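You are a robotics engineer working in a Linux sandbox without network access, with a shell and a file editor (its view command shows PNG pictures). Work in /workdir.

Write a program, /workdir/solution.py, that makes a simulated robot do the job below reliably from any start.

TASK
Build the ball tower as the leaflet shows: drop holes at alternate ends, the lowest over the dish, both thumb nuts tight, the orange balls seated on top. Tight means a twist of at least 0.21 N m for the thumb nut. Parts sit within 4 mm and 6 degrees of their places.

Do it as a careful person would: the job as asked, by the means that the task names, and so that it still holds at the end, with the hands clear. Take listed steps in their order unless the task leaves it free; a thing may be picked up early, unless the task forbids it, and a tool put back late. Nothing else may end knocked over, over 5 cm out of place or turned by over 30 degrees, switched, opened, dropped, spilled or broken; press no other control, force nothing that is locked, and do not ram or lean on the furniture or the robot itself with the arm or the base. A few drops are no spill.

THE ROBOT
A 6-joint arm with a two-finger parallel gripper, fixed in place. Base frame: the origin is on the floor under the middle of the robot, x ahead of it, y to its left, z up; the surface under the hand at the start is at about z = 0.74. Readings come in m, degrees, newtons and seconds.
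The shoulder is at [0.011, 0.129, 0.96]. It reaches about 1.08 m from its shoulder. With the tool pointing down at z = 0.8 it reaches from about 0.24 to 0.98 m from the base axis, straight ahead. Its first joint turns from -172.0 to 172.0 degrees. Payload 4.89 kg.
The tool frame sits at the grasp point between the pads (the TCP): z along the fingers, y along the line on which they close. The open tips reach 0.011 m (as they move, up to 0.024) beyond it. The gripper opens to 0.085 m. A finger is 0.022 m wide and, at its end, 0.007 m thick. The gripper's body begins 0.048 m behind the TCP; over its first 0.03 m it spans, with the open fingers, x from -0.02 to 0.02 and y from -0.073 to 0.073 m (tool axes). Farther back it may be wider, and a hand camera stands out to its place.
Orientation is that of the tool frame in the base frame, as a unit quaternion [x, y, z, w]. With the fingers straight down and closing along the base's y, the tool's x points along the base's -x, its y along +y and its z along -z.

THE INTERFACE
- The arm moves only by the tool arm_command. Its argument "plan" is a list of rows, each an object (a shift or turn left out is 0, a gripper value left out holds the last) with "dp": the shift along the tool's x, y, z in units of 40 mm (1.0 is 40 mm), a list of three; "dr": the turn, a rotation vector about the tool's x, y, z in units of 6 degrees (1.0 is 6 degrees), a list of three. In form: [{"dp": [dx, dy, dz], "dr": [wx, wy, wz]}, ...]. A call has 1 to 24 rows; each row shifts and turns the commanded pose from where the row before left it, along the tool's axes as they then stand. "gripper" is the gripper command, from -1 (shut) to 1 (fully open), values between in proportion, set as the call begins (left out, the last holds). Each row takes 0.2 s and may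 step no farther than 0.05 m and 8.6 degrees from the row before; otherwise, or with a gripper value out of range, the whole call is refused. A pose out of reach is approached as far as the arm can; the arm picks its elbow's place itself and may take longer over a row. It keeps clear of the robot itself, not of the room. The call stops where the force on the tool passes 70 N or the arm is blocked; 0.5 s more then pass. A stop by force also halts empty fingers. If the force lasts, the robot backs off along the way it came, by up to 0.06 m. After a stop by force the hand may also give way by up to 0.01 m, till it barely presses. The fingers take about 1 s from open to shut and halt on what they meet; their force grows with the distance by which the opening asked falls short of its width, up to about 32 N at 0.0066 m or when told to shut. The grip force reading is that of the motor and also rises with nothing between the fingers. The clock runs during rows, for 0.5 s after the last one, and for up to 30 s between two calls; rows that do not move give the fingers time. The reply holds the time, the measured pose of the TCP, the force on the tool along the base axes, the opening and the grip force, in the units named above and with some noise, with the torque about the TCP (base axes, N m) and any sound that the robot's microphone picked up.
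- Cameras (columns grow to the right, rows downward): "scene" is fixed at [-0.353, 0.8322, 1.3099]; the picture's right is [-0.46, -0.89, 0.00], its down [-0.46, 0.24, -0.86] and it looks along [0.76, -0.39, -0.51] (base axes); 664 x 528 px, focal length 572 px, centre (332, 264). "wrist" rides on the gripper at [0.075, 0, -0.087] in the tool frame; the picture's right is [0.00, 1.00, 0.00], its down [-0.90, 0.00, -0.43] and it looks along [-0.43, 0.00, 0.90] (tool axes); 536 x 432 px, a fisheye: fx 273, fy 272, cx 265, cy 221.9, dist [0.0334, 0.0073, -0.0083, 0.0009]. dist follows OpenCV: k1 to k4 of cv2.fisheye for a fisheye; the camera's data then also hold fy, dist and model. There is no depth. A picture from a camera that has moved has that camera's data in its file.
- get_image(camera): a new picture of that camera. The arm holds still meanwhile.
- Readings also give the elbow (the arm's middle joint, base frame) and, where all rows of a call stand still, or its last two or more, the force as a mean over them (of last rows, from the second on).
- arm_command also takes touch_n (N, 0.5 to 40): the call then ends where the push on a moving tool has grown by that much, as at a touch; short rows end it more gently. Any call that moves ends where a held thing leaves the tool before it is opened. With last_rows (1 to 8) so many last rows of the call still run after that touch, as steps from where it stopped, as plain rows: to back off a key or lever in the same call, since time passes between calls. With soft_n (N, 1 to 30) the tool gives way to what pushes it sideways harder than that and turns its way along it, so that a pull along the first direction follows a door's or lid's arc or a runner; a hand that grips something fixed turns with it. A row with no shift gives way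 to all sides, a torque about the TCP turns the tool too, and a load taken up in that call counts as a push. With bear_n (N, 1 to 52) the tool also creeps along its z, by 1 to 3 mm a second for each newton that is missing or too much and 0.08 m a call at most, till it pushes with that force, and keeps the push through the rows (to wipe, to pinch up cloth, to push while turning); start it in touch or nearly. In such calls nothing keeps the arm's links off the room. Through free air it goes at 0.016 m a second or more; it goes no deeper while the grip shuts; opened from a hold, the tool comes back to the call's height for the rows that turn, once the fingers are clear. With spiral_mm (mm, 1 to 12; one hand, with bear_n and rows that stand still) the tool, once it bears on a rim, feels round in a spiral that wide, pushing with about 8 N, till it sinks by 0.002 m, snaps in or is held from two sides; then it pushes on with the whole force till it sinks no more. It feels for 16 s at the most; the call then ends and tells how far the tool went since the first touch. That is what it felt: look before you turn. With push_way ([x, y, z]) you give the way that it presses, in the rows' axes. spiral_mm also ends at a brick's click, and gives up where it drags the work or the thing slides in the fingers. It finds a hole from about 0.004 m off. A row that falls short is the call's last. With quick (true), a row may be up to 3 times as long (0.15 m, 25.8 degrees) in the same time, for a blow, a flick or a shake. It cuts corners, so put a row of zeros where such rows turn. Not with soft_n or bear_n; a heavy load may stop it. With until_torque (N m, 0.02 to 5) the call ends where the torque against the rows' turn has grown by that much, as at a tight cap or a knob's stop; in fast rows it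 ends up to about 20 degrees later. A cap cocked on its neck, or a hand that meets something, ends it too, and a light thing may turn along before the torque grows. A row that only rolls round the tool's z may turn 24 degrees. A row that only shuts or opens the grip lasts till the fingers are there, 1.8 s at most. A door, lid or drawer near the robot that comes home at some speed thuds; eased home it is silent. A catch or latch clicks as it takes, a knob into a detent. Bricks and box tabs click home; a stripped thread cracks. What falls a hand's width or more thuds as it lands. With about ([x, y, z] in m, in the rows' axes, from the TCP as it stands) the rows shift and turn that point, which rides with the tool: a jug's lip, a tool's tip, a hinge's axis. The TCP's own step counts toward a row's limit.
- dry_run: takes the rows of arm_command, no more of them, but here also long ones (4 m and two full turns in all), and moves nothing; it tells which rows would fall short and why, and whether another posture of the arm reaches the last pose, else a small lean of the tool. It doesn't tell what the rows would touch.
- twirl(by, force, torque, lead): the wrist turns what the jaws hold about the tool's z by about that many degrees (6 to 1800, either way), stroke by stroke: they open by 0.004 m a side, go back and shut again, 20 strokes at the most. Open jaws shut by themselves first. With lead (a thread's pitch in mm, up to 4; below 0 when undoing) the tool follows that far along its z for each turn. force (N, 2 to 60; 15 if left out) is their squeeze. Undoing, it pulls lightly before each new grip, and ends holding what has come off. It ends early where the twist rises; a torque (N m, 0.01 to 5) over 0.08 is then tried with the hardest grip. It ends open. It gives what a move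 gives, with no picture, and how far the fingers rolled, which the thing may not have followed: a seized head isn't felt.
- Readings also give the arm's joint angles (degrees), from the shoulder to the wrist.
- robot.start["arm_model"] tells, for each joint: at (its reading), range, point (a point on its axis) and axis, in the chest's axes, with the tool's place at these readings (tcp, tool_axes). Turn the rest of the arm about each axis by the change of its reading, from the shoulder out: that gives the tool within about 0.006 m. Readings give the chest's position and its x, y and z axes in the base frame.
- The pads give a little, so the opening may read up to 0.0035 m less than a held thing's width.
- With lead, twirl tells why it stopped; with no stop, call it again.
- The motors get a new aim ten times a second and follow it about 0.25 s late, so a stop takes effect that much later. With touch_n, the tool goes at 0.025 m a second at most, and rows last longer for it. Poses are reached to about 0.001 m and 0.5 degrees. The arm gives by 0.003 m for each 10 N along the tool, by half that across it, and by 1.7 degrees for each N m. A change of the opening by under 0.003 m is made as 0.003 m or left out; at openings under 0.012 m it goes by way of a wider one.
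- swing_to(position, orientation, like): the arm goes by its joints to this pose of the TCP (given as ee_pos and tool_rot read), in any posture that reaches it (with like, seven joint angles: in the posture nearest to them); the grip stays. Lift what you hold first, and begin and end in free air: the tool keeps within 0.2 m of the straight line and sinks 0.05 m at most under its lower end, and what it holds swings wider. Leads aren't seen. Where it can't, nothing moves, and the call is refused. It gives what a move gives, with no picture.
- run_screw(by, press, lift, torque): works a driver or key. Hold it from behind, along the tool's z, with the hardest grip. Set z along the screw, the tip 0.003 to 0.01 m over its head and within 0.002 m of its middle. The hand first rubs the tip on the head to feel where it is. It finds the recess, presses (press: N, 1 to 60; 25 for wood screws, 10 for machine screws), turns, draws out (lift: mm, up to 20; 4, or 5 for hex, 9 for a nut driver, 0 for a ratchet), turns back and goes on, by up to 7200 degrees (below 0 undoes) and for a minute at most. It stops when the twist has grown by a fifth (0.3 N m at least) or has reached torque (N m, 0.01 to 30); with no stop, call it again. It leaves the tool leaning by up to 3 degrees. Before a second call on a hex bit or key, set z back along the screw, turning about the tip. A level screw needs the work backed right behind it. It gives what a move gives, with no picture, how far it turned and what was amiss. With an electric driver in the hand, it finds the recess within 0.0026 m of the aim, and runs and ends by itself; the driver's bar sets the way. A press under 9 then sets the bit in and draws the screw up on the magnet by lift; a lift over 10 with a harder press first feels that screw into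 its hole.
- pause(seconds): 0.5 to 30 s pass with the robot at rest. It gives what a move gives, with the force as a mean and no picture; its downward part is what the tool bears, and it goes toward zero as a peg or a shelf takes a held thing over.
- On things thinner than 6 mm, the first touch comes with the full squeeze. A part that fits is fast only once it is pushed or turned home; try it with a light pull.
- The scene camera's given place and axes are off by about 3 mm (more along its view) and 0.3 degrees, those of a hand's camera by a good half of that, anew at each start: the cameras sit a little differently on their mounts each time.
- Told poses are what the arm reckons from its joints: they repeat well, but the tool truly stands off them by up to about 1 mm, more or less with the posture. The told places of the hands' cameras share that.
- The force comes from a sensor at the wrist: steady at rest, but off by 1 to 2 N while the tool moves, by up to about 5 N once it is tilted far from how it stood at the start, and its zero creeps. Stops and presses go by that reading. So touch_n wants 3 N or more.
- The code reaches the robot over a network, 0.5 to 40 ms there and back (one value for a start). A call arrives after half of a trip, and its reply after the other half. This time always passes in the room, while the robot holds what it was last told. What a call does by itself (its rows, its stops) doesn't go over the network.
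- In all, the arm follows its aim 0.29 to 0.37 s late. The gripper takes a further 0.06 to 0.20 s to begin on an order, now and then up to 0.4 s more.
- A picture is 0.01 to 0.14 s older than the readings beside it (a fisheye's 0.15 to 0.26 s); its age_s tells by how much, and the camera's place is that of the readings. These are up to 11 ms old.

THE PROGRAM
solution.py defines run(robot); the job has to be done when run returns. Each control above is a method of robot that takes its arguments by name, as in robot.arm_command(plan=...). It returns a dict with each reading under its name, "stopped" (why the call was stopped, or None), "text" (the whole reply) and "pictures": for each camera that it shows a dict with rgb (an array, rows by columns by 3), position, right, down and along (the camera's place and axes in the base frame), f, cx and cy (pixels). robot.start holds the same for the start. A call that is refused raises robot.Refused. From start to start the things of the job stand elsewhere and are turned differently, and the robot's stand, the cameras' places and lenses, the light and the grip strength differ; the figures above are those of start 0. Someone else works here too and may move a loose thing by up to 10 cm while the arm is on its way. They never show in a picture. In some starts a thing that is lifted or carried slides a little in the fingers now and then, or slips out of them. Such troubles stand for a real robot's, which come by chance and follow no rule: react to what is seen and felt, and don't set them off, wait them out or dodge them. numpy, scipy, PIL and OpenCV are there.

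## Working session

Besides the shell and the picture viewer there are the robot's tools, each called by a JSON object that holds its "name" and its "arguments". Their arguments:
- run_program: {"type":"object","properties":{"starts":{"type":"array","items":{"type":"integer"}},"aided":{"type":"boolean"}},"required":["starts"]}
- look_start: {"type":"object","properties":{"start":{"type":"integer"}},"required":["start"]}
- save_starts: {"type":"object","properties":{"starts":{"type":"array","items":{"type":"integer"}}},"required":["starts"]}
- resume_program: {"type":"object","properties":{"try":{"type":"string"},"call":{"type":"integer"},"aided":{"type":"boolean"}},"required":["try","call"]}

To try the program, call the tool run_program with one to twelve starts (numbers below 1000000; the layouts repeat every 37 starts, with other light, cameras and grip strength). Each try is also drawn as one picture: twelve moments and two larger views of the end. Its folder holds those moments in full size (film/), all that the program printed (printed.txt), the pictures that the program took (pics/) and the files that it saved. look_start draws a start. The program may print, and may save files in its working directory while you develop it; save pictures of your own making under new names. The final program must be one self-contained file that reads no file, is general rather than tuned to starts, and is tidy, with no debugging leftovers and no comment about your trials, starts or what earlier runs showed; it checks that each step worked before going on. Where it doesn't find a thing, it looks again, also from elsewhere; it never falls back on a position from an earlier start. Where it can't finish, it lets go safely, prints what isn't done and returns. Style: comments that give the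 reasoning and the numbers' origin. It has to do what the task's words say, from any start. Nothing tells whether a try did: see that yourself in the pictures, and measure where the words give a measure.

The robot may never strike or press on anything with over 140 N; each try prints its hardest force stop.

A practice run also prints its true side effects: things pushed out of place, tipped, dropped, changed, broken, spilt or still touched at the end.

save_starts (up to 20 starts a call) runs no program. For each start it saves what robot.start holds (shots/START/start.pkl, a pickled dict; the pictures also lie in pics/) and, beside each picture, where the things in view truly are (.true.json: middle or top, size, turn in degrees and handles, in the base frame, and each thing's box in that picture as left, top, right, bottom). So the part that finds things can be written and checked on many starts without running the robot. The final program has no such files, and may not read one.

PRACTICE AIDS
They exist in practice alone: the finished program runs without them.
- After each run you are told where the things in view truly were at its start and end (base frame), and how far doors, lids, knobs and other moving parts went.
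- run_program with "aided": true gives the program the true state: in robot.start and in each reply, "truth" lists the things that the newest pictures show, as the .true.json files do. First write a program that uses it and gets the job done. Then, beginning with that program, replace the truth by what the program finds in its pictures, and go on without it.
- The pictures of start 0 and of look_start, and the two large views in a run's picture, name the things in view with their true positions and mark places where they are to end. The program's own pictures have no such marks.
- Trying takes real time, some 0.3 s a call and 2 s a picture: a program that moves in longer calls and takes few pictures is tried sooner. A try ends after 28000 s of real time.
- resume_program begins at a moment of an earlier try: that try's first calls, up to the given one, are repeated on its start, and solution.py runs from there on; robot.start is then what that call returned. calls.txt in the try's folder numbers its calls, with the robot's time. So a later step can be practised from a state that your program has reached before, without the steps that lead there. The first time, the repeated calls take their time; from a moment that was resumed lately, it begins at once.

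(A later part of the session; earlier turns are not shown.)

```bash
cd /workdir; cat src/g_build.py; cat t/dev.py t/e8.py t/e9.py log.sh
```

```text
# --------------------------------------------------------------------------------------
# The steps of the leaflet
# --------------------------------------------------------------------------------------

def leaflet_places():
    """Where each part belongs, in the base's own frame and in the leaflet's order."""
    level = BOXES["base"][2]
    places = [Part("dish", [DROP_X, 0, level])]
    for count, name in enumerate(RAMPS):
        places += [Part("spacer", [x, 0, level]) for x in (-ROD_X, ROD_X)]
        level += ROUND["spacer"][1]
        places.append(Part("ramp", [0, 0, level], turn([0, 0, 180 * count]), name))
        level += BOXES["ramp"][2]
    places.append(Part("bar", [0, 0, level]))
    level += BOXES["bar"][2]
    places += [Part("nut", [x, 0, level]) for x in (-ROD_X, ROD_X)]
    places += [Part("ball", [x, 0, level - 0.004]) for x in SEATS_X]
    return places + [Part("funnel", [FUNNEL_X, 0, level - 0.008])]


# How well a part's outline has to match for it to count as in its place.
SEEN = {"dish": 0.5, "spacer": 0.36, "ramp": 0.5, "bar": 0.5, "nut": 0.3, "ball": 0.4, "funnel": 0.52}


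def raised(place, height):
    """The same place, with the part's underside at this height above the floor."""
    return Part(place.kind, [*place.origin[:2], height - TABLE], place.frame, place.name)


class Builder(Worker):
    """Builds the tower. Places are parts given in the base's own frame, so they follow the base."""

    def target(self, place):
        return place.carried(self.bench.base.origin, self.bench.base.frame)

    def pose(self, place, up=0.0):
        """Where the hand has to be for the held part to be so far above its place."""
        point, frame = hand_pose(self.held, self.target(place))
        return point + up * UP, frame

    def height_over(self, place):
        return self.arm.p[2] - self.pose(place)[0][2]

    def fetch(self, place, rise):
        """Takes a part for this place. Gives the place, turned to suit the arm."""
        bench, targets = self.bench, turned_ways(self.target(place))

        def grip_for(part):
            return choose_grip(bench, part, firm_grips(part), lambda held, gap: bench.best_pose(held, targets, gap, rise)[1])

        for _ in range(3):
            parts = sorted(self.loose(place.name), key=lambda part: (part.lying, self.kin.polar(part.origin)[0]))
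            for part in parts:
                grip = grip_for(part)
                if grip:
                    self.take(part, grip)
                    return bench.best_pose(self.held, targets, grip.opening, rise)[0].in_tool(bench.base.origin, bench.base.frame)
            self.bring_near(parts, grip_for)
        raise Failed("the %s cannot be gripped so that it can be built in" % place.name)

    def sight(self, place, up):
        """Measures the held part and the tower in the same pictures, so that the camera's errors cancel."""
        views = []
        # A long part would hide the rods, so it is held to one side of them and then to the other.
        for aside in (0.045, -0.045) if place.kind in BOXES else (0,):
            point, frame = self.pose(place, up)
            if self.travel(point + aside * frame[:, 1], frame):
                view = self.look()
                views.append(view.without(self.fit_held(view).solid()))
        if not views:
            raise Mishap("there is no clear way to the tower with the %s" % place.name)
        base = fit(self.bench.base, views)
        say(self, 'sight', base.match, (base.origin - self.bench.base.origin)[:2] * 1000, end=' ')
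        if base.match < 0.4:
            raise Mishap("the base is not where it was")
        if place.kind in ("spacer", "ramp", "bar", "nut"):
            base.rods_only = True
            base = fit(base, views, ON_TABLE * [[0.03], [0.03], [0.01]], (2.5, 1.5, 1.5))
            base.rods_only = False
        self.bench.base = base

    def settle(self, point, frame):
        """Puts the hand within 0.35 mm of a pose, or as near as it will go.

        The arm steps on a grid of 1 mm and 0.5 degrees. A short detour with the tool
        turned shifts that grid, so each return ends with another error.
        """
        arm = self.arm
        self.move(point, frame, step=0.011, still=2)
        for count in range(8):
            twist = turn_between(frame, arm.frame)[2] * (self.held.kind in BOXES)
            if np.hypot(*(arm.p - point)[:2]) + ROD_X * abs(np.radians(twist)) < 0.00035 + 0.00004 * count:
                break
            first, second = turn(3 * heading(137 * count)), turn(3 * heading(137 * count + 90))
            arm.follow([point + 0.012 * UP, point + 0.012 * UP, point + 0.003 * UP, point],
                       [first @ frame, second @ frame, frame, frame], still=2)
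        self.check_hold()
        say(self, 'settle', count, (arm.p - point)[:2] * 1000, twist, end=' ')

    def wriggle(self, down):
        """Presses the part down a little while its holes are drawn round and across the rods."""
        arm, steps = self.arm, np.arange(1, 17)
        points = arm.p + 0.001 * heading(45 * steps) * (steps < 16)[:, None] - down * np.minimum(1, steps / 8)[:, None] * UP
        twists = 0.5 * np.sin(np.radians(112.5 * steps)) * (self.held.kind in BOXES)
        arm.follow(points, turn(twists[:, None] * UP) @ arm.frame, still=2)
        self.check_hold()

    def work_down(self, place, over):
        """Lowers a part to its place, and frees it where it catches. False if it will not go in."""
        arm, catches = self.arm, 0
        line, frame, free_force = arm.p, arm.frame, arm.force
        while self.height_over(place) > 0.002 and catches < 9:
            start, end = arm.p[2], self.pose(place, -0.003)[0][2]
            # Rows drift by the error of the tool's axes, so the way is taken in short stages.
            # One ends at the step below the thread, to be passed wriggling.
            step = self.pose(raised(place, THREAD_END))[0][2] + 0.0015
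            at_step = place.kind in BOXES and start > step + 0.001 and start - 0.04 < step
            arrived = self.move([*line[:2], step if at_step else max(end, start - 0.04)], frame, step=0.004, touch_n=6, still=2)
            say(self, '\n   down', self.height_over(place) * 1000, arm.force - free_force, arrived, end=' ')
            if self.height_over(place) <= 0.002:
                break
            if arrived and at_step:
                self.wriggle(0.002)
                self.wriggle(0.002)
            elif not arrived:
                catches += 1
                if self.height_over(over) > -0.004 and catches > 1:
                    return False
                if catches % 2 == 0:
                    line, frame = self.level_held()
                else:
                    self.wriggle(0.002)
            # Go with what pushes sideways: the arm gives 1 mm to 6.7 N.
            push = (arm.force - free_force) * [1, 1, 0]
            if np.linalg.norm(push) > 1.5:
                line = arm.p + push / 6700 + 0.0004 * unit(push)
        return self.height_over(place) <= 0.002

    def level_held(self):
        """Lifts the part off what it has caught on, and levels it if it has swung in the fingers."""
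        arm = self.arm
        self.move(arm.p + 0.004 * UP, step=0.004, still=3)
        held = self.fit_held(self.look())
        spin = turn(np.degrees(np.cross(held.frame[:, 2], UP)))
        point, frame = held.centre + spin @ (arm.p - held.centre), spin @ arm.frame
        self.move(point, frame, still=1)
        say(self, 'level', np.degrees(np.cross(held.frame[:, 2], UP)), end=' ')
        return point, frame

    def thread(self, place, mouth=ROD_TOP):
        """Brings the held part down over the rods, or into a hole whose mouth is at this height."""
        arm, over = self.arm, raised(place, mouth)
        for count, offset in enumerate(SEARCH):
            if count % 3 == 0:
                self.sight(over, 0.034)
            point, frame = self.pose(over, 0.005)
            self.settle(point + offset, frame)
            if self.work_down(place, over):
                return
            self.move([*arm.p[:2], point[2]], step=0.005)
        raise Mishap("the %s does not go in" % place.name)

    def add_threaded(self, place):
        """A spacer, ramp or bar."""
        if place.kind == "spacer":
            # The palm would meet the rod's top, so a spacer slides the rest of the way by itself.
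            place = raised(place, ROD_TOP - 0.062)
        rise = ROD_TOP - self.target(place).origin[2] + 0.025
        self.thread(self.fetch(place, rise))
        self.let_go(rise)

    def add_funnel(self, place):
        self.thread(self.fetch(place, 0.045), TABLE + self.bench.base.stack)
        self.let_go(0.045)

    def add_loose(self, place):
        """The dish or a ball: lowered till it rests."""
        rise = max(0.04, ROD_TOP + 0.02 - self.target(place).origin[2])
        place = self.fetch(place, rise)
        self.sight(place, rise)
        self.move(*self.pose(place, 0.016), step=0.005, touch_n=7, still=2)
        self.move(*self.pose(place, -0.006), step=0.002, touch_n=3.5, still=2)
        say(self, 'rest', self.height_over(place) * 1000)
        self.let_go(rise)

    def add_nut(self, place):
        """The nut slides over the rod's tip down to the thread, and is twirled from there."""
        arm, start = self.arm, raised(place, THREAD_START)
        self.thread(self.fetch(start, 0.018))
        nut, self.held = self.held, None
        arm.wait(3, gap=self.grip.opening)
        # Twirling turns about the tool's axis, so that has to be the rod's. The pads centre the nut one way.
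        frame = hand_frame(bearing(arm.frame[:, 0]))
        self.move(arm.p + nut.centre[0] * frame[:, 0], frame, still=2)
        seated, rolled = self.target(place).origin[2] + self.grip.held.origin[2], 0
        # The pads slip at about 0.3 N m, so the last try asks for little more than is needed.
        for torque in (0.26, 0.26, 0.26, 0.26, 0.225, 0.225):
            lead = np.clip((arm.p[2] - seated) * 1000 / 3, 0.01, PITCH)
            reply = arm.note(self.robot.twirl(by=1080, force=30, torque=torque, lead=float(lead)))
            rolled += reply["fingers rolled"]
            say(self, '\n  twirl', rolled, (arm.p[2] - seated) * 1000, arm.stopped, end=' ')
            if arm.stopped:
                break
        tight = "torque asked" in (arm.stopped or "")
        self.let_go(0.04)
        if not tight:
            raise Failed("a thumb nut does not come tight")

    def is_seated(self, place, views):
        """Whether any of these pictures shows the part in its place."""
        target = self.target(place)
        fits = [fit(target, [view]) for view in views]
        say(self, '\n SEATED', place.name, np.array([[seen.match, np.linalg.norm(seen.origin - target.origin) * 1000] for seen in fits]).ravel())
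        return any(seen.match > SEEN[place.kind] and np.linalg.norm(seen.origin - target.origin) < 0.0035 for seen in fits)

    def add(self, place):
        {"spacer": self.add_threaded, "ramp": self.add_threaded, "bar": self.add_threaded,
         "nut": self.add_nut, "funnel": self.add_funnel}.get(place.kind, self.add_loose)(place)
        if not self.is_seated(place, [self.look()]):
            raise Mishap("the %s is not to be seen in its place" % place.name)

    def bring_base_in(self):
        """Nuts are twirled with the hand upright, which it cannot be beyond 0.865 m. So a base that
        stands too far off is drawn nearer, by less than the 5 cm that things may move."""
        arm, bench, base = self.arm, self.bench, self.bench.base

        def far_rod(tower):
            return max(self.kin.polar(tower.at(x, 0, 0))[0] for x in (-ROD_X, ROD_X))

        def margin(change):
            edges = np.vstack([base.moved(t * change).at(base_outline(UP)[:, :3]) for t in (0.5, 1)])
            return bench.margin(edges, [part.solid() for part in bench.things]).min()

        if far_rod(base) < 0.866 or base.built:
            return
        azimuth = self.kin.polar(base.origin)[1]
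        changes = [np.append(-pull * heading(azimuth + skew), [0, 0, spin])
                   for pull in (0.03, 0.037, 0.044) for skew in range(-40, 41, 10) for spin in range(-20, 21, 5)]
        change = min(changes, key=lambda change: far_rod(base.moved(change)) + abs(change[5]) / 1000
                     + 10 * max(0, 0.004 - margin(change)))
        say(self, 'base', change * [1000, 1000, 1, 1, 1, 1], margin(change), far_rod(base.moved(change)))
        goal = base.moved(change)
        others = [part.solid() for part in bench.things]
        grip = choose_grip(bench, base, firm_grips(base),
                           lambda held, gap: bench.trouble(*hand_poses(held, [goal]), gap, 0.12, others + goal.solids())[0])
        if grip is None:
            raise Failed("the base stands too far off, and the hand cannot get at it")
        self.go(grip.point + 0.12 * UP, grip.frame, gap=OPEN)
        bench.base = fit(base, [self.look()])
        point, frame = hand_pose(grip.held, bench.base)
        if bench.base.match < 0.4 or not self.move(point, frame, step=0.005, touch_n=7):
            raise Mishap("the base is not where it was")
        arm.wait(4, gap=grip.width - 0.007)
        self.move(*hand_pose(grip.held, goal), step=0.004, still=2)
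        arm.wait(4, gap=OPEN)
        self.move(arm.p + 0.12 * UP, step=0.015, still=3)
        bench.base = fit(goal, [self.look()])
        say(self, 'base', bench.base.match, (bench.base.origin - goal.origin) * 1000)

    def get_clear(self):
        """Straight up: off the rods, or away from the things on the table."""
        arm, base = self.arm, self.bench.base
        if not self.held:
            arm.wait(3, gap=max(arm.gap, self.grip.opening if self.grip else 0))
        by_tower = base and np.hypot(*(arm.p - base.origin)[:2]) < 0.14
        arm.line([*arm.p[:2], max(arm.p[2], ROD_TOP + 0.06 if by_tower else TABLE + 0.1)], step=0.01, still=2)

    def empty_hand(self):
        if self.held:
            spots = [spot for twins in itertools.islice(self.bench.free_spots(self.held), 6) for spot in twins]
            self.put_down([way for spot in spots for way in turned_ways(spot)])

    def recover(self, place):
        """Gets the hand clear and empty and looks at the bench anew. True if the part is in place after all."""
        bench, spot = self.bench, self.arm.p
        self.get_clear()
        views = self.find_base()
        self.empty_hand()
        self.review(views + self.views_round(spot))
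        loose = sum(part.kind == place.kind for part in bench.things + bench.base.built)
        return loose < KIT[place.kind] and self.is_seated(place, views)

    def build_in(self, place):
        for attempt in range(6):
            try:
                if not (attempt and self.recover(place)):
                    self.bring_base_in()
                    self.add(place)
                self.bench.base.built.append(place)
                return
            except Mishap as mishap:
                say(self, "\nMISHAP", mishap)
        raise Failed("the %s could not be built in" % place.name)

    def build(self):
        for place in leaflet_places()[len(self.bench.base.built):]:
            self.build_in(place)

import pickle,glob,time,os
np.set_printoptions(legacy='1.25',precision=2,suppress=True,linewidth=200)
def loaded(robot,cls=Worker):
    """dev only: a worker with the saved survey of this start"""
    s=int(os.getcwd().split('start')[1].split('_')[0]); f=sorted(glob.glob('/workdir/runs/0[01][812]_start%d/log.pkl'%s))[-1]
    w=cls(robot); m,L=pickle.load(open(f.replace('log.pkl','found.pkl'),'rb')); L0=pickle.load(open(f,'rb'))[0]; w.mount=Mount(*L0[0][1:4]); w.mount.set(m)
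    F=[Part(k,o,fr,n) for k,o,fr,n,_ in L]; w.bench.base=Tower([p for p in F if p.kind=='base'][0]); w.bench.things=[p for p in F if p.kind!='base']
    V=[View(pic,p,gap,w.mount) for tag,pic,p,Fr,gap in L0 if tag in 'sb']; w.bench.note_clutter(V)
    w.arm.line([*w.arm.p[:2], TRAVEL]); return logged(w)
def dump(p): return p and (p.kind,p.origin,p.frame,p.name)
def state(w):
    b=w.bench; return dict(held=dump(w.held),base=dump(b.base),built=b.base and len(b.base.built),things=[dump(p) for p in b.things],mount=(w.mount.error,w.mount.told_place,w.mount.told_axes),
        grip=w.grip and dict(w.grip.__dict__,held=dump(w.grip.held),part=None),calls=w.robot.n,truth=w.robot.truth)
class Counted:
    def __init__(s,r): s.r=r; s.n=0; s.truth=None; s.start=r.start; s.Refused=r.Refused
    def __getattr__(s,k):
        f=getattr(s.r,k)
        def g(**a):
            r=f(**a); s.n+=1; s.truth=r.get('truth')
            for l in r['text'].split('\n'):
                if l.startswith(('heard','the ')) and not (l=='heard: thud' and 'gripper' in a and a['gripper']>-.5): print('[%s]'%l[:50],end=' ')
            return r
        return g
def logged(w):
    w.nv=0; look=w.look; w.robot=w.arm.robot=Counted(w.robot)
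    def lk(*a,**k):
        v=look(*a,**k); d=dict(v.data); d['rgb']=cv2.imencode('.png',d['rgb'])[1]
        pickle.dump((d,v.tcp,v.frame,w.arm.gap,state(w)),open('view%03d.pkl'%w.nv,'wb')); w.nv+=1
        if w.bench.map is not None and not os.path.exists('map.pkl'):
            b=w.bench; pickle.dump((b.map.corner,b.map.cell,b.map.height,np.float32(b.room_map),b.table_spots),open('map.pkl','wb'))
        return v
    w.look=lk; return w
def restore(w,folder,i):
    """dev only: the worker's knowledge as it was at picture i of a run"""
    st=pickle.load(open(folder+'/view%03d.pkl'%i,'rb'))[4]; b=w.bench; P=lambda d: d and Part(*d)
    w.mount.told_place,w.mount.told_axes=st['mount'][1:]; w.mount.set(st['mount'][0])
    b.base=Tower(P(st['base'])); b.base.built=leaflet_places()[:st['built']]; b.things=[P(d) for d in st['things']]; w.held=P(st['held'])
    if st['grip']: w.grip=Grip.__new__(Grip); w.grip.__dict__.update(st['grip']); w.grip.held=P(w.grip.held)
    b.map=TopView.__new__(TopView); b.map.corner,b.map.cell,b.map.height,b.room_map,b.table_spots=pickle.load(open(folder+'/map.pkl','rb')); return w
def say(w,*a,end='\n'):
    print(*[round(float(x),2) if isinstance(x,float) else x for x in a],end=end if end!='\n' else ' | t%.0f c%d v%d\n'%(w.arm.reply['time_s'],w.robot.n,w.nv-1))
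class Again:
    """dev only: a robot whose start has the arm model also after a resume"""
    def __init__(s,robot):
        n=int(os.getcwd().split('start')[1].split('_')[0]); s.r=robot; s0=pickle.load(open('/workdir/shots/%d/start.pkl'%(n%37),'rb'))
        s.start={**s0,**robot.start,'pictures':s0['pictures']}
    def __getattr__(s,k): return getattr(s.r,k)

def run(robot):
    w=restore(logged(Builder(Again(robot))),'/workdir/runs/030_start39',17); arm=w.arm
    w.bench.base.built=leaflet_places()[:18]; b=w.bench.base
    try: w.build()
    except Failed as e: say(w,'FAILED',e); w.look()
    b=w.bench.base
    for az in (b.yaw+90,b.yaw-90):
        for lean in (50,40,30):
            if w.travel(b.at(FUNNEL_X,0,0)+.245*UP+.09*heading(az),hand_frame(az+180,-lean)): w.look(); break

def run(robot):
    w=logged(Builder(robot)); t0=time.process_time()
    try:
        w.survey(); say(w,'survey',w.mount.error*[1e3,1e3,1e3,1,1,1],' '.join('%s%s%d'%(p.name[:3],'L'*int(p.lying),100*p.match) for p in w.bench.things))
        w.build(); res='DONE'
    except Failed as e:
        res='FAILED %s'%e; say(w,res); w.look()
    print(' '*3000); print(res,'cpu %.0f'%(time.process_time()-t0))
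#!/bin/bash
# compact log of a run folder
python3 - "$@" <<'P'
import sys,re,glob
t=open(glob.glob('/workdir/runs/%s*/printed.txt'%sys.argv[1])[0]).read()
t=re.sub(r'[ \t]+',' ',t); t=re.sub(r'\[ ','[',t); t=re.sub(r' \]',']',t); t=re.sub(r'\n ?(down|twirl|SEATED)',r' \1',t); t=t.replace(' True','').replace('False','STOP')
t=re.sub(r'(-?\d+\.\d)\d(?=[ \]])',lambda m:m.group(0) if 0<=float(m.group(0))<1 and 0 else m.group(0),t)
t=re.sub(r'\[([^\[\]a-z]*)\]',lambda m:'['+' '.join('%.1f'%float(x) if not re.fullmatch(r'-?\d+\.',x) else x[:-1] for x in m.group(1).split()).replace('-0.0','0').replace('0.0','0')+']' if 'SEATED' not in t[max(0,m.start()-16):m.start()] and ',' not in m.group(1) else m.group(0),t)
L=[l for l in t.split('\n') if l.strip()]
a,b=(int(sys.argv[2]) if len(sys.argv)>2 else 0),(int(sys.argv[3]) if len(sys.argv)>3 else None)
for i,l in list(enumerate(L))[a:b]: print(i,l[:900])
P
```

```bash
cd /workdir; sed -i 's/l\[:900\]/l[:int(sys.argv[4]) if len(sys.argv)>4 else 900]/' log.sh; ./log.sh 033_start12 0 40 700
```

```text
0 survey [0.7 -2.1 -3.5 0.1 0.2 0.1] lea92 lea88 boa91 yel92 blu92 red91 gre86 bar91 fun81 dis81 nut90 nut89 bal89 bal89 spa90 spa89 spa89 spa88 spa86 spa86 spa84 spa83 | t55 c35 v16
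1 base [-43.6 -5.8 -0 0 0 0] 0.01 0.86 | t55 c35 v16
2 base 0.38 [3.7 0.3 0] | t85 c44 v18
3 take dish [12 0] 0.5 [0 0.9] gap 48.0 35.0 held 0.68 [-0.7 0.2 1.4] [-0.1 1.1 -0] held 0.58 [-0.5 0 0.5] [0.1 -0.6 0] sight 0.83 [3.6 -1.6] rest -0.57 | t127 c61 v21
4  SEATED dish [0.74 0.84] | t133 c64 v22
5 take spacer [-6 0] 0.61 [-0.8 0.4] gap 17.9 36.2 held 0.6 [-0.4 0.3 0.1] [0.1 -2.2 -0] held 0.62 [-0.1 0 0.2] [-0.1 0.1 0] sight 0.78 [0.2 0.3] settle 2 [0.1 -0.3] -0.0  down 27.79 [0.1 -0.1 0]  down -2.21 [0.7 2.6 0.8]  SEATED spacer [0.66 0.27] | t173 c83 v26
6 take spacer [0 0] 0.57 [-0.5 0.3] gap 17.3 35.8 held 0.66 [-0.4 0.2 0.2] [0.1 -1.7 0] held 0.67 [0.1 -0.1 -0.1] [0.1 0.2 0] sight 0.78 [-0.1 0.1] settle 0 [-0.1 0] -0.0  down 27.01 [0 0 0.1]  down -2.39 [0.1 -0.4 -0.1]  SEATED spacer [0.69 0.39] | t208 c100 v30
7 take red [6 0] 0.85 [-0.5 0] gap 33.9 35.0 held 0.73 [0.4 0.3 -0.2] [0.1 -0.1 0] held 0.73 [0.2 -0 -0.4] [0 -0.3 0] held 0.66 [0 -0 0.1] [0 0 0] sight 0.72 [0.1 -0.1] settle 1 [0 0] -0.15  down 160.98 [-0.2 0 0.4]  down 117.38 [-3.0 0.6 1.5]  down 76.68 [-0.3 0.5 0.4]  down 36.88 [0 0 0.3]  down -0.42 [-0.2 0.1 1.1] STOP  SEATED red [0.78 0.55] | t273 c127 v35
8 take spacer [-6 0] 0.63 [-0.8 0.6] gap 17.9 35.5 held 0.61 [-0.7 0.2 -0.2] [0 -2.6 0] held 0.53 [0.1 0.2 0] [0.1 0.6 -0] sight 0.79 [0.1 -0.3] settle 0 [0.2 0.1] -0.0  down 27.53 [-0.4 0.2 -0.2]  down -3.17 [-3.4 0.4 1.3]  SEATED spacer [0.59 0.05] | t309 c144 v39
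9 take spacer [0 0] 0.62 [-1.0 0.6] gap 16.6 26.8 held 0.64 [-0.9 0.3 0.1] [0.1 -2.0 0] held 0.72 [-0.2 -0.1 0.4] [0 0.3 -0] sight 0.7 [0.3 0] settle 0 [0 0.2] -0.0  down 26.88 [-0.3 0.1 0.2]  down -2.82 [-0.3 0 0.1]  SEATED spacer [0.55 1.1] | t346 c161 v43
10 take yellow [0 0] 0.87 [-0.5 0.3] gap 33.9 34.4 held 0.81 [-0.5 0.2 -0.1] [0 0.1 0] held 0.79 [0.1 0 -0.1] [0 -0.1 0] held 0.79 [0 0 0.3] [-0 0.2 0] sight 0.74 [-0.8 -0.8] settle 3 [0 0] 0.01  down 122.06 [-0.5 0.1 0.2]  down 78.76 [-0.2 -0.3 0.1]  down 38.86 [0.2 -0.7 -0.1]  down -0.44 [-0.1 -0.2 -0.4]  SEATED yellow [0.78 0.22] | t414 c189 v48
11 take spacer [-6 0] 0.55 [-0.8 0.7] gap 10.9 0.2 
12 MISHAP the spacer is not in the fingers | t433 c195 v49
13 missing {'spacer': 1} found [('spacer', array([0.49, 0.38, 0.75]), 0.88)] | t468 c213 v56
14 take spacer [-6 0] 0.57 [-0.7 0.6] gap 17.6 35.5 held 0.59 [-1.1 0.2 0.4] [0 -2.0 -0] held 0.57 [-0.1 0 0.2] [0 0.1 -0] sight 0.76 [0 0.1] settle 0 [-0.1 -0.3] 0.0  down 27.34 [-0.3 0.1 -0.1]  down -2.96 [1.5 1.7 1.1]  SEATED spacer [0.48 0.49] | t501 c229 v60
15 take spacer [0 0] 0.63 [-0.8 0.2] gap 17.6 36.2 held 0.56 [-0.7 0.2 0.1] [-0.1 -1.8 -0] held 0.63 [0.2 0 -0.3] [0.1 -0.3 0] sight 0.75 [0.1 0.1] settle 0 [-0.2 -0.1] -0.0  down 27.12 [0.1 -0.1 0]  down -3.58 [-0.1 0.2 0]  SEATED spacer [0.51 0.96] | t538 c246 v64
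16 take green [0 0] 0.79 [0 -0.2] gap 33.9 35.4 held 0.81 [0.2 0.2 -0.1] [0.1 0 -0.1] held 0.74 [-0.3 0 0.1] [-0.1 0.2 0.1] held 0.76 [0 0 0] [0.1 0 -0.1] sight 0.84 [-0.7 -0.8] settle 7 [0.2 0] -0.08  down 83.04 [-0.1 -0.1 -0.2]  down 39.84 [-0.2 0.2 0]  down 0.14 [-0.1 -0.1 -0.2]  SEATED green [0.72 1.08] | t604 c277 v69
17 take spacer [-6 0] 0.6 [-0.5 0.6] gap 16.6 27.1 held 0.6 [-0.2 0.2 -0.1] [0 -2.5 0] held 0.57 [0 0 0.1] [-0.1 0.6 0] sight 0.75 [0.6 0.8] settle 2 [0.2 0.3] -0.0  down 26.66 [0.4 -0.1 0.1]  down -2.44 [-0.1 0 -0.1]  SEATED spacer [0.54 0.81] | t647 c297 v73
18 take spacer [0 0] 0.55 [-0.9 0.6] gap 16.6 27.4 held 0.51 [0.1 0.4 -0.1] [0.2 -1.8 0] held 0.65 [0.1 -0.1 -0.1] [0.1 -0.2 0] sight 0.68 [0.1 -0.1] settle 0 [0 -0.3] 0.0  down 28.31 [0.1 0.2 0.1]  down -2.89 [0.6 2.0 0.6]  SEATED spacer [0.61 0.77] | t684 c314 v77
19 take blue [0 0] 0.8 [-1.0 0.5] gap 33.9 34.8 held 0.71 [-0.8 0.2 0] [0.1 0 -0.1] held 0.67 [0.3 0.1 0.6] [0 0.5 -0.1] held 0.66 [0 -0.2 0.2] [0.1 0.3 0.1] sight 0.76 [0.1 0.1] settle 4 [0.1 0.4] 0.0  down 43.79 [-0.2 0.3 0.6]  down 0.29 [-0.4 -0.2 0.5]  SEATED blue [0.76 0.62] | t741 c340 v82
20 take bar [0 20] 0.78 [-0.1 0.3] gap 36.5 35.1 held 0.03 [1.2 -0.2 0.2] [0 -0.8 0] put 1.9 | t775 c352 v84
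21 take bar [0 0] 0.12 [1.9 -1.6] 
22 MISHAP the bar is not where it was | t782 c356 v85
23 missing {'bar': 1} found [('bar', array([0.65, 0.08, 0.75]), 0.93)] | t815 c374 v92
24 take bar [0 0] 0.83 [0 0.9] gap 35.5 34.5 held 0.61 [-0.2 0.2 -0.1] [0 0.1 -0.1] held 0.55 [0.1 0 -0.1] [-0.1 -0.1 0] held 0.58 [-0.1 0.1 0] [0 0.1 -0.1] sight 0.71 [-0.3 -0.5] settle 5 [0 -0.2] -0.09  down 28.52 [-0.1 0.4 0.1]  down -0.38 [-0.1 0.3 0.7] STOP  SEATED bar [0.69 0.79] | t873 c401 v97
25 take nut [0 0] 0.75 [-0.2 0.6] gap 28.2 35.0 held 0.57 [-0.2 0.3 0] [0.3 1.4 -0] held 0.54 [0.2 0 0] [0 0.4 0] sight 0.73 [0.5 1.5] settle 3 [0 -0.1] -0.0  down -0.15 [0.5 0 1.1] STOP  twirl 1040.0 2.72 None  twirl 1940.0 0.52 None  twirl 2279.0 0.02 the twist at the wrist rose to the torque asked for  SEATED nut [0.53 0.84] | t1090 c427 v101
26 take nut [0 0] 0.83 [-0.4 0.8] gap 28.2 35.1 held 0.58 [0.6 0.3 -0.7] [0.2 -0.6 0] held 0.62 [0.3 0 -0.4] [0.2 0 0] sight 0.75 [0 -0.5] settle 1 [0.2 -0.3] 0.0  down 10.92 [-0.1 -0.1 -0.1] STOP  down 1.22 [-0.4 0.3 0.8] STOP  twirl 1050.0 2.12 None  twirl 1950.0 -0.68 None  twirl 2151.0 -1.48 the twist at the wrist rose to the torque asked for  SEATED nut [0.35 0.91] | t1305 c454 v105
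27 take ball [0 0] 0.72 [-0.5 0.9] gap 18.9 35.7 held 0.76 [-0.5 0.2 0.6] [0 0 -0] held 0.75 [-0.3 0 0.4] [0 0 0] sight 0.66 [-0.2 0.1] rest -0.44 | t1335 c468 v108
28  SEATED ball [0.56 0.43] | t1339 c471 v109
29 take ball [0 0] 0.76 [-0.5 0.4] gap 18.9 36.1 held 0.75 [-0.5 0.4 0.5] [0 0 -0] held 0.7 [-0.2 -0.1 0.3] [0 0 0] sight 0.56 [0.1 0.4] rest -0.3 | t1370 c485 v112
30  SEATED ball [0.65 0.11] | t1374 c488 v113
31 take funnel [-6 0] 0.54 [0.9 1.4] gap 49.9 20.3 held 0.38 [-0.6 0.5 -0.1] [-0.5 2.0 0] held 0.54 [-1.1 -0.3 -0.3] [0.3 -2.7 0] sight 0.59 [-0.8 -0.2] settle 3 [0.1 0.3] -0.0  down 6.88 [-0.5 -0.1 0.8] STOP  down 6.68 [-0.1 -0.1 0] STOP settle 0 [0.1 -0.3] -0.0  down 6.78 [0.2 0.1 1.2] STOP  down 6.48 [-0.1 0.2 0.9] STOP settle 1 [-0.1 0.1] 0.0  down 6.38 [0.1 0.1 0.5] STOP  down 6.08 [0.2 0.1 0.2] STOP held 0.57 [0.4 0 -0.7] [0.5 2.6 0] sight 0.57 [-0.2 -0.1] settle 1 [0.1 0.4] 0.0  down 7.29 [0.3 0.1 0.3] STOP  down 7.29 [0 0.1 -0.2] STOP settle 1 [-0.1 0] -0.0  down 7.09 [-0.1 0.3 0.5] STOP  down 7.09 [-0.2 0.2 0.1] STOP settle 0 [0 0] -0.0  down 6.99 [0 0 1.0] STOP  down 6.89 [0.2 0.1 0.5
32 DONE cpu 23
```

```bash
cd /workdir; ./log.sh 033_start9 8 14 4000
```

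```text
8 missing {'ramp': 1} found [('red', array([0.34, 0.46, 0.75]), 0.91)] | t262 c128 v38
9 take red [6 0] 0.89 [0.6 0.5] gap 33.8 25.7 held 0.72 [-0.2 0.5 0.1] [0 0.5 0.1] held 0.72 [0 -0.1 0.4] [0 0.5 0.1] held 0.73 [0 0.1 -0.3] [0 -0.1 0] sight 0.83 [-0.4 -0.4] settle 1 [0.1 0] 0.12  down 161.2 [0.1 -0.2 0.5]  down 151.9 [-1.3 -2.3 1.0] STOP  down 151.7 [-0.4 -0.1 0.8] STOP held 0.73 [-0.1 0 0] [-0.1 -3.1 0] level [1.4 -2.5 0]  down 151.32 [-0.4 0 1.2] STOP  down 150.82 [-0.5 -0.2 -0.2] STOP held 0.72 [-0.4 0 0.1] [-0.2 -2.6 0.2] level [1.8 -1.9 0]  down 150.45 [-0.5 0.1 1.4] STOP  down 150.35 [-0.9 -0.8 0.9] STOP held 0.72 [-0.1 -0.1 -0.4] [0.1 -2.3 0] level [1.5 -2.0 0]  down 150.3 [-0.4 0.3 1.0] STOP  down 150.2 [-1.0 -0.2 0.8] STOP held 0.73 [0.2 0.1 -0.4] [0.1 -2.7 0] level [1.4 -2 0]  down 150.51 [-1.0 -0.4 1.4] STOP settle 4 [0.1 0] 0.12  down 166.71 [-0.1 -0.4 0.6] STOP  down 161.51 [0 1.9 0]  down 154.81 [-0.4 -0.1 -0.1] STOP held 0.75 [-0.4 0.1 -0.9] [-0.2 -3.5 0.2] level [2.5 -2.8 0]  down 151.2 [-0.2 -0.2 0.6] STOP  down 151.1 [-0.9 -1.1 -0.2] STOP held 0.74 [0.1 -0.1 -0.3] [0.1 -1.8 0.1] level [1.3 -1.8 0]  down 151.15 [-1.1 -0.5 0.4] STOP  down 151.05 [-1.2 -0.9 0.1] STOP held 0.77 [0.1 -0 -0.2] [0.1 -2.2 0] level [1.4 -1.6 0]  down 150.91 [-0.8 -0.3 0.3] STOP  down 150.81 [-0.8 -0.4 -0.3] STOP held 0.76 [0.1 0 -0.5] [0 -2.2 0.1] level [1.4 -1.6 0]  down 151.12 [-1.0 -1.0 0.6] STOP settle 5 [0.1 -0.3] -0.01  down 176.02 [-0.2 -0.5 0.9] STOP  down 167.32 [0 0.1 0.8] STOP held 0.8 [-0.4 0 -1.1] [0.3 -4.2 -0.2] level [2.5 -3.2 0]  down 167.98 [-0.6 -0.1 0.6] STOP  down 164.68 [-0.4 0.6 -0.2] STOP held 0.76 [0.5 0.1 -0.9] [0 -5.5 0] level [3.8 -4.2 0]  down 166.34 [1.7 2.2 1.0]  down 165.04 [-0.9 -0.2 0.2] STOP  down 165.04 [-0.6 0.1 1.2] STOP held 0.78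 [0.9 -0.1 -0.1] [-0.2 -6.5 0] level [4.0 -4.2 0]  down 167.47 [0.3 1.4 -0.4] STOP  down 165.67 [-1.3 0.1 0.4] STOP held 0.78 [0.3 0 0.1] [0 -6.3 0] level [3.7 -4.6 0]  down 166.81 [-0.7 1.0 1.5] STOP held 0.86 [-0.1 0 0] [0.1 -5.5 0] held 0.85 [0 0 0.2] [0 0 0] sight 0.43 [4.9 -1.1] settle 6 [0.2 -0.1] -0.09  down 161.73 [0.1 0.4 2.2]  down 117.63 [-0.7 0 0.8]  down 113.83 [-0.4 -0.1 -0.1] STOP  down 112.93 [-0.1 0.1 0.2] STOP held 0.5 [-4.8 0.1 -2.5] [0 25.4 0] level [-16.3 18.2 0]  down 74.22 [2.1 -0.8 -1.0]  down 39.92 [2.0 -0.6 -1.2] STOP  down 32.82 [4.4 -0.4 -0.6] STOP held 0.36 [-0.5 -0.3 0.5] [-1.1 16.0 0.7] level [-10.2 11.9 0]  down 22.99 [-0.5 -2.6 -2.2] STOP  down 20.29 [0.2 -2.8 -3.2] STOP held 0.62 [-0.2 0.2 1.6] [0.1 17.8 -0.8] level [-11.5 12.8 0]  down 11.6 [0.5 -2.1 -2.2] STOP  down 10.3 [2.1 -2.0 -1.4] STOP held 0.75 [-1.0 0 2.2] [-0.1 13.1 -0.1] level [-8.7 10 0]  down 9.7 [1.7 -1.4 -4.2] STOP settle 2 [-0 0] 0.16  down 161.1 [-0.3 -0.1 0.1]  down 117.3 [-0.1 -0.2 -0.1]  down 94.5 [-3.4 -2.5 2.1] STOP  down 90.0 [-1.8 -1.7 0.8] STOP held 0.69 [-0.2 0.1 -0.2] [-0.2 -1.7 -0.2] level [0 0.1 0]  down 91.32 [-1.6 -1.5 0.8] STOP  down 90.22 [-2.2 -1.8 1.4] STOP held 0.69 [0 0 0.1] [-0.1 -0.1 -0.1] level [0.4 -0.2 0]  down 87.72 [-1.7 -1.1 0.6] STOP  down 86.82 [-2.5 -2.5 1.2] STOP held 0.68 [0 -0.1 0] [0.1 0 0] level [-0.3 -0.1 0]  down 89.64 [-0.7 -1.2 0] STOP  down 88.14 [-1.9 -1.5 0.9] STOP held 0.64 [0.1 0 0] [0.1 -0.1 -0.1] level [0 -0.1 0]  down 88.84 [-1.1 -0.9 0.3] STOP settle 2 [-0.2 -0.1] 0.05  down 160.94 [0.8 -0.7 0.1]  down 117.44 [0.7 -1.7 0.4]  down 90.04 [-0.9 -0.7 0.3] STOP  down 88.24 [-2.3 -1.0 1.1] STOP held 0.61 [0.9 0.1 -0.6] [-0.2 -7.8 -0.1] level [4.6 -6.3 0]  down 51.77 [-0.4 0.4 0.4]  down 11.27 [-0.7 -0.1 0]  down -2.53 [0.1 -0.8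 0.7]  SEATED red [0.59 3.7] | t740 c390 v66
10 MISHAP the red is not to be seen in its place | t740 c390 v66
11 missing {'ramp': 1} found [] | t766 c406 v73
12  SEATED red [0.25 1.51 0.22 0.4 0.23 0.4 0.22 0.79] | t766 c406 v73
13 missing {'ramp': 1} found [] | t802 c432 v86
```

```bash
cd /workdir; ./log.sh 033_start12 31 33 4000; ls runs/033_start12 | head -30; ./log.sh 033_start9 0 8 1200;  ./log.sh 033_start16 0 40 500
```

```text
31 take funnel [-6 0] 0.54 [0.9 1.4] gap 49.9 20.3 held 0.38 [-0.6 0.5 -0.1] [-0.5 2.0 0] held 0.54 [-1.1 -0.3 -0.3] [0.3 -2.7 0] sight 0.59 [-0.8 -0.2] settle 3 [0.1 0.3] -0.0  down 6.88 [-0.5 -0.1 0.8] STOP  down 6.68 [-0.1 -0.1 0] STOP settle 0 [0.1 -0.3] -0.0  down 6.78 [0.2 0.1 1.2] STOP  down 6.48 [-0.1 0.2 0.9] STOP settle 1 [-0.1 0.1] 0.0  down 6.38 [0.1 0.1 0.5] STOP  down 6.08 [0.2 0.1 0.2] STOP held 0.57 [0.4 0 -0.7] [0.5 2.6 0] sight 0.57 [-0.2 -0.1] settle 1 [0.1 0.4] 0.0  down 7.29 [0.3 0.1 0.3] STOP  down 7.29 [0 0.1 -0.2] STOP settle 1 [-0.1 0] -0.0  down 7.09 [-0.1 0.3 0.5] STOP  down 7.09 [-0.2 0.2 0.1] STOP settle 0 [0 0] -0.0  down 6.99 [0 0 1.0] STOP  down 6.89 [0.2 0.1 0.5] STOP held 0.52 [0 0 -0.3] [0 1.5 0] sight 0.59 [0.1 0] settle 0 [-0.3 -0.1] -0.0  down 7.41 [0.1 0 0.3] STOP  down 7.31 [0 -0.1 0.1] STOP settle 0 [-0.1 -0.1] -0.0  down 6.41 [-0.5 0.2 -0.2] STOP  down 0.41 [0.4 -0.2 1.1] STOP  SEATED funnel [0.69 1.52] | t1505 c567 v119
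32 DONE cpu 23
calls.txt
film
film.png
map.pkl
pics
printed.txt
solution.py
view000.pkl
view001.pkl
view002.pkl
view003.pkl
view004.pkl
view005.pkl
view006.pkl
view007.pkl
view008.pkl
view009.pkl
view010.pkl
view011.pkl
view012.pkl
view013.pkl
view014.pkl
view015.pkl
view016.pkl
view017.pkl
view018.pkl
view019.pkl
view020.pkl
view021.pkl
view022.pkl
0 survey [2.0 -1.4 -3.3 0 0 -0.1] lea91 boa92 yel94 blu91 gre88 red84 bar94 fun71 dis83 nut91 nut85 bal91 bal89 spa91 spa91 spa90 spa89 spa89 spa89 spa87 spaL92 | t56 c36 v16
1 take dish [12 0] 0.55 [1.0 -0.6] gap 47.2 20.8 held 0.76 [-0.9 0.5 1.4] [-0.2 1.0 0] held 0.72 [-0.1 0 0.1] [-0.1 -0.2 -0] sight 0.77 [-0.8 1.5] rest -1.05 | t104 c52 v19
2  SEATED dish [0.72 1.33] | t110 c55 v20
3 take spacer [0 0] 0.61 [-0.1 0.2] gap 17.6 26.8 held 0.59 [-0.4 0.5 -0.2] [0 -2.0 0] held 0.54 [0.2 0.1 -0.3] [0.1 0.1 0] sight 0.76 [0.9 -1.2] settle 2 [0.1 -0.3] 0.0  down 27.41 [-0.9 -0.3 -0.2]  down -3.19 [-0.3 0 0]  SEATED spacer [0.6 0.58] | t148 c74 v24
4 take spacer [0 0] 0.55 [0.2 -0.1] gap 16.6 20.2 held 0.59 [-0.4 0.5 0] [-0.1 -1.3 -0] held 0.65 [-0.2 0.1 0.1] [0 -0.5 -0] sight 0.78 [-0.1 0.4] settle 0 [0.2 -0.1] -0.0  down 26.79 [-0.9 -0.5 -0.2]  down -2.41 [-0.1 -0.4 -0.7]  SEATED spacer [0.7 0.64] | t183 c91 v28
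5 take red [0 28] 0.81 [1.1 -0.8] gap 6.5 26.4 held 0.55 [-0.2 -0.2 -2.3] [-0.9 0.9 -0.4] put 5.07 | t220 c105 v30
6 take red [6 0] 0.33 [1.8 -0.9] 
7 MISHAP the red is not where it was | t227 c109 v31
0 survey [2.5 -1.1 -4.9 0 0.1 -0.1] lea93 boa93 red94 yel93 blu88 gre81 bar91 fun76 dis83 nut93 nut92 bal86 bal83 spa89 spa88 spa88 spa87 spa86 spa85 spa85 spaL100 | t55 c36 v16
1 base [-33.5 -28.5 -0 0 0 0] 0.02 0.86 | t55 c36 v16
2 base 0.71 [3.7 2.2 0] | t84 c45 v18
3 take dish [12 0] 0.5 [0.4 -0.5] gap 47.7 18.4 held 0.65 [-1.4 0.5 1.1] [0.1 1.0 0] held 0.56 [-0.1 0 0.1] [0.1 -0.2 0] sight 0.82 [0.6 0.7] rest -0.46 | t126 c62 v21
4  SEATED dish [0.74 0.55] | t132 c65 v22
5 take spacer [-6 0] 0.68 [0 0] gap 17.7 16.4 held 0.52 [-0.9 0.5 0.3] [0 -1.6 -0] held 0.53 [0.1 0 -0.1] [-0.1 -0.4 0] sight 0.73 [-0.6 -0.1] settle 0 [0.3 0] -0.0  down 27.59 [0.1 -0.1 0.3]  down -3.11 [-0.1 0 0.2]  SEATED spacer [0.71 0.69] | t166 c82 v26
6 take spacer [0 0] 0.72 [0.1 -0.1] gap 18.1 20.1 held 0.51 [-0.3 0.5 -0.4] [0 -1.0 -0] held 0.58 [-0.4 0 0.1] [0 -1.0 -0] sight 0.71 [0.7 0.1] settle 2 [-0.1 -0.1] -0.0  down 26.86 [-0.2 -0.1 0.3]  down -2.54 [0 -0.3 0.2]  SEATED spacer [0.73 1.19] | t203 c101 v30
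7 take red [6 0] 0.87 [-0.7 -0.1] gap 34.0 18.5 held 0.67 [0.8 0.5 -0.4] [0 0 0.1] held 0.71 [0.2 0 -0.3] [0 -0.2 0] held 0.71 [0 0 0.1] [0 0 0] sight 0.67 [-0.5 0] settle 6 [-0.1 0.1] -0.03  down 160.67 [0 0.4 0.2]  down 116.77 [0.2 -0.1 0.4]  down 76.87 [0 0.2 0]  down 37.47 [0.2 -0.1 0.3]  down -0.43 [-0.5 -0.3 4.3]  SEATED red [0.76 0.38] | t274 c132 v35
8 take spacer [-6 0] 0.57 [0 0.3] gap 18.1 20.1 held 0.55 [-0.4 0.6 0.3] [0.2 -1.5 0] held 0.58 [-0.1 0 0] [0 -0.3 -0] sight 0.75 [-0.5 0] settle 0 [0 -0.1] 0.0  down 26.98 [0.3 0 -0.1]  down -2.42 [-0.1 0.1 0.2]  SEATED spacer [0.67 1.01] | t307 c149 v39
9 take spacer [6 0] 0.81 [0.1 0.4] gap 18.1 19.9 held 0.44 [0.3 0.5 -0.3] [0 -0.7 0] held 0.59 [-0.1 0 -0.1] [0.1 -0.9 0] sight 0.64 [0.3 0] settle 1 [0.2 0.1] -0.0  down 27.18 [-0.9 -1.5 0.8]  down -3.12 [-0.2 0 0.1]  SEATED spacer [0.64 0.47] | t342 c167 v43
10 take yellow [18 0] 0.9 [-0.3 -0.1] gap 34.0 18.8 held 0.82 [0.6 0.6 -0.4] [-0.2 -0.5 0.2] held 0.83 [0.1 0 -0.3] [0.1 -0.1 0] held 0.77 [-0.1 0 0.1] [0.2 0.2 0.1] sight 0.69 [-1.2 -0.6] settle 4 [0.2 -0.2] 0.1  down 129.95 [0 -0.4 0.8] STOP  down 123.85 [-0.7 -1.9 -6.2] STOP held 0.75 [-0.1 0 0] [0.3 -6 -0.2] level [4.4 -4.5 0]  down 126.07 [4.4 3.7 -0.7]  down 82.77 [2.9 2.1 1.8]  down 50.87 [2.8 2.3 -1.1] STOP  down 30.27 [0.5 0.9 -0.1] STOP held 0.8 [0.7 0 0.9] [-0.3 -0.1 0.1] level [0.4 -0.1
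11 take spacer [-6 0] 0.6 [-0.1 0] gap 16.7 17.4 held 0.61 [-0.6 0.4 0.2] [-0.1 -2.1 0] held 0.44 [-0.2 0.1 0.3] [0.1 0.3 -0] sight 0.73 [1.2 2.0] settle 0 [-0.2 0.1] -0.0  down 27.31 [-0.2 0 -0.1]  down -3.59 [-0.1 -0.2 -0.2]  SEATED spacer [0.56 1.17] | t572 c281 v57
12 take spacer [0 0] 0.73 [0 0.3] gap 18.1 19.9 held 0.4 [-0.2 0.4 -0.2] [0 -1.4 -0] held 0.56 [0.2 0.1 -0.5] [0.2 -0.8 0] sight 0.77 [-0.3 0.2] settle 1 [0.1 0.2] -0.0  down 27.68 [0 0 0.2]  down -2.42 [-0.1 -0.1 0.1]  SEATED spacer [0.57 0.52] | t607 c299 v61
13 take green [0 0] 0.68 [-0.4 -0.3] gap 34.0 18.8 held 0.69 [0.3 0.6 -0.5] [0.1 -0.1 -0.1] held 0.66 [0.4 0 0.3] [0 0 0.1] held 0.68 [-0.1 0 -0.1] [0 0.1 0] sight 0.72 [-0.1 -0.4] settle 5 [0.3 -0.1] -0.11  down 82.38 [0.1 0.1 0.1]  down 39.28 [-0.1 -0.2 0]  down -0.22 [-1.9 1.7 0.8]  SEATED green [0.73 0.5] | t669 c327 v66
14 take spacer [-6 0] 0.68 [0.1 0.5] gap 16.7 18.0 held 0.51 [-1.2 0.5 0.3] [-0.1 -1.6 -0] held 0.45 [-0.3 0 0] [0.1 2.5 -0] sight 0.7 [0.5 0] settle 2 [0.2 -0.1] 0.0  down 26.86 [0.7 2.4 1.2]  down -2.84 [-0.2 -0.1 0]  SEATED spacer [0.5 0.87] | t705 c346 v70
15 take spacer L [-38 0] 0.029397964 [0.7 2.7] 
16 MISHAP the spacer is not where it was | t715 c350 v71
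17 missing {'spacer': 1} found [('spacer', array([0.44, 0.79, 0.75]), 0.9)] | t750 c369 v78
18 take spacer L [-38 0] 0.010560989 [2 1.3] 
19 MISHAP the spacer is not where it was | t760 c373 v79
20 missing {'spacer': 1} found [('spacer', array([0.44, 0.79, 0.75]), 0.88)] | t794 c392 v86
21 take spacer L [-38 0] -0.077739716 [0.7 0.7] 
22 MISHAP the spacer is not where it was | t804 c396 v87
23 missing {'spacer': 1} found [('spacer', array([0.44, 0.79, 0.75]), 0.91)] | t839 c415 v94
24 take spacer L [-38 0] -0.08501434 [0.6 0.7] 
25 MISHAP the spacer is not where it was | t849 c419 v95
26 missing {'spacer': 1} found [('spacer', array([0.44, 0.79, 0.75]), 0.87)] | t884 c438 v102
27 take spacer L [-38 0] -0.48451042 [0 -0.7] 
28 MISHAP the spacer is not where it was | t894 c442 v103
29 missing {'spacer': 1} found [('spacer', array([0.44, 0.79, 0.75]), 0.92)] | t928 c461 v110
30 take spacer L [-38 0] -0.0625 [-1.4 1.3] 
31 MISHAP the spacer is not where it was | t938 c465 v111
32 FAILED the spacer could not be built in | t938 c465 v111
33 FAILED the spacer could not be built in cpu 26
```

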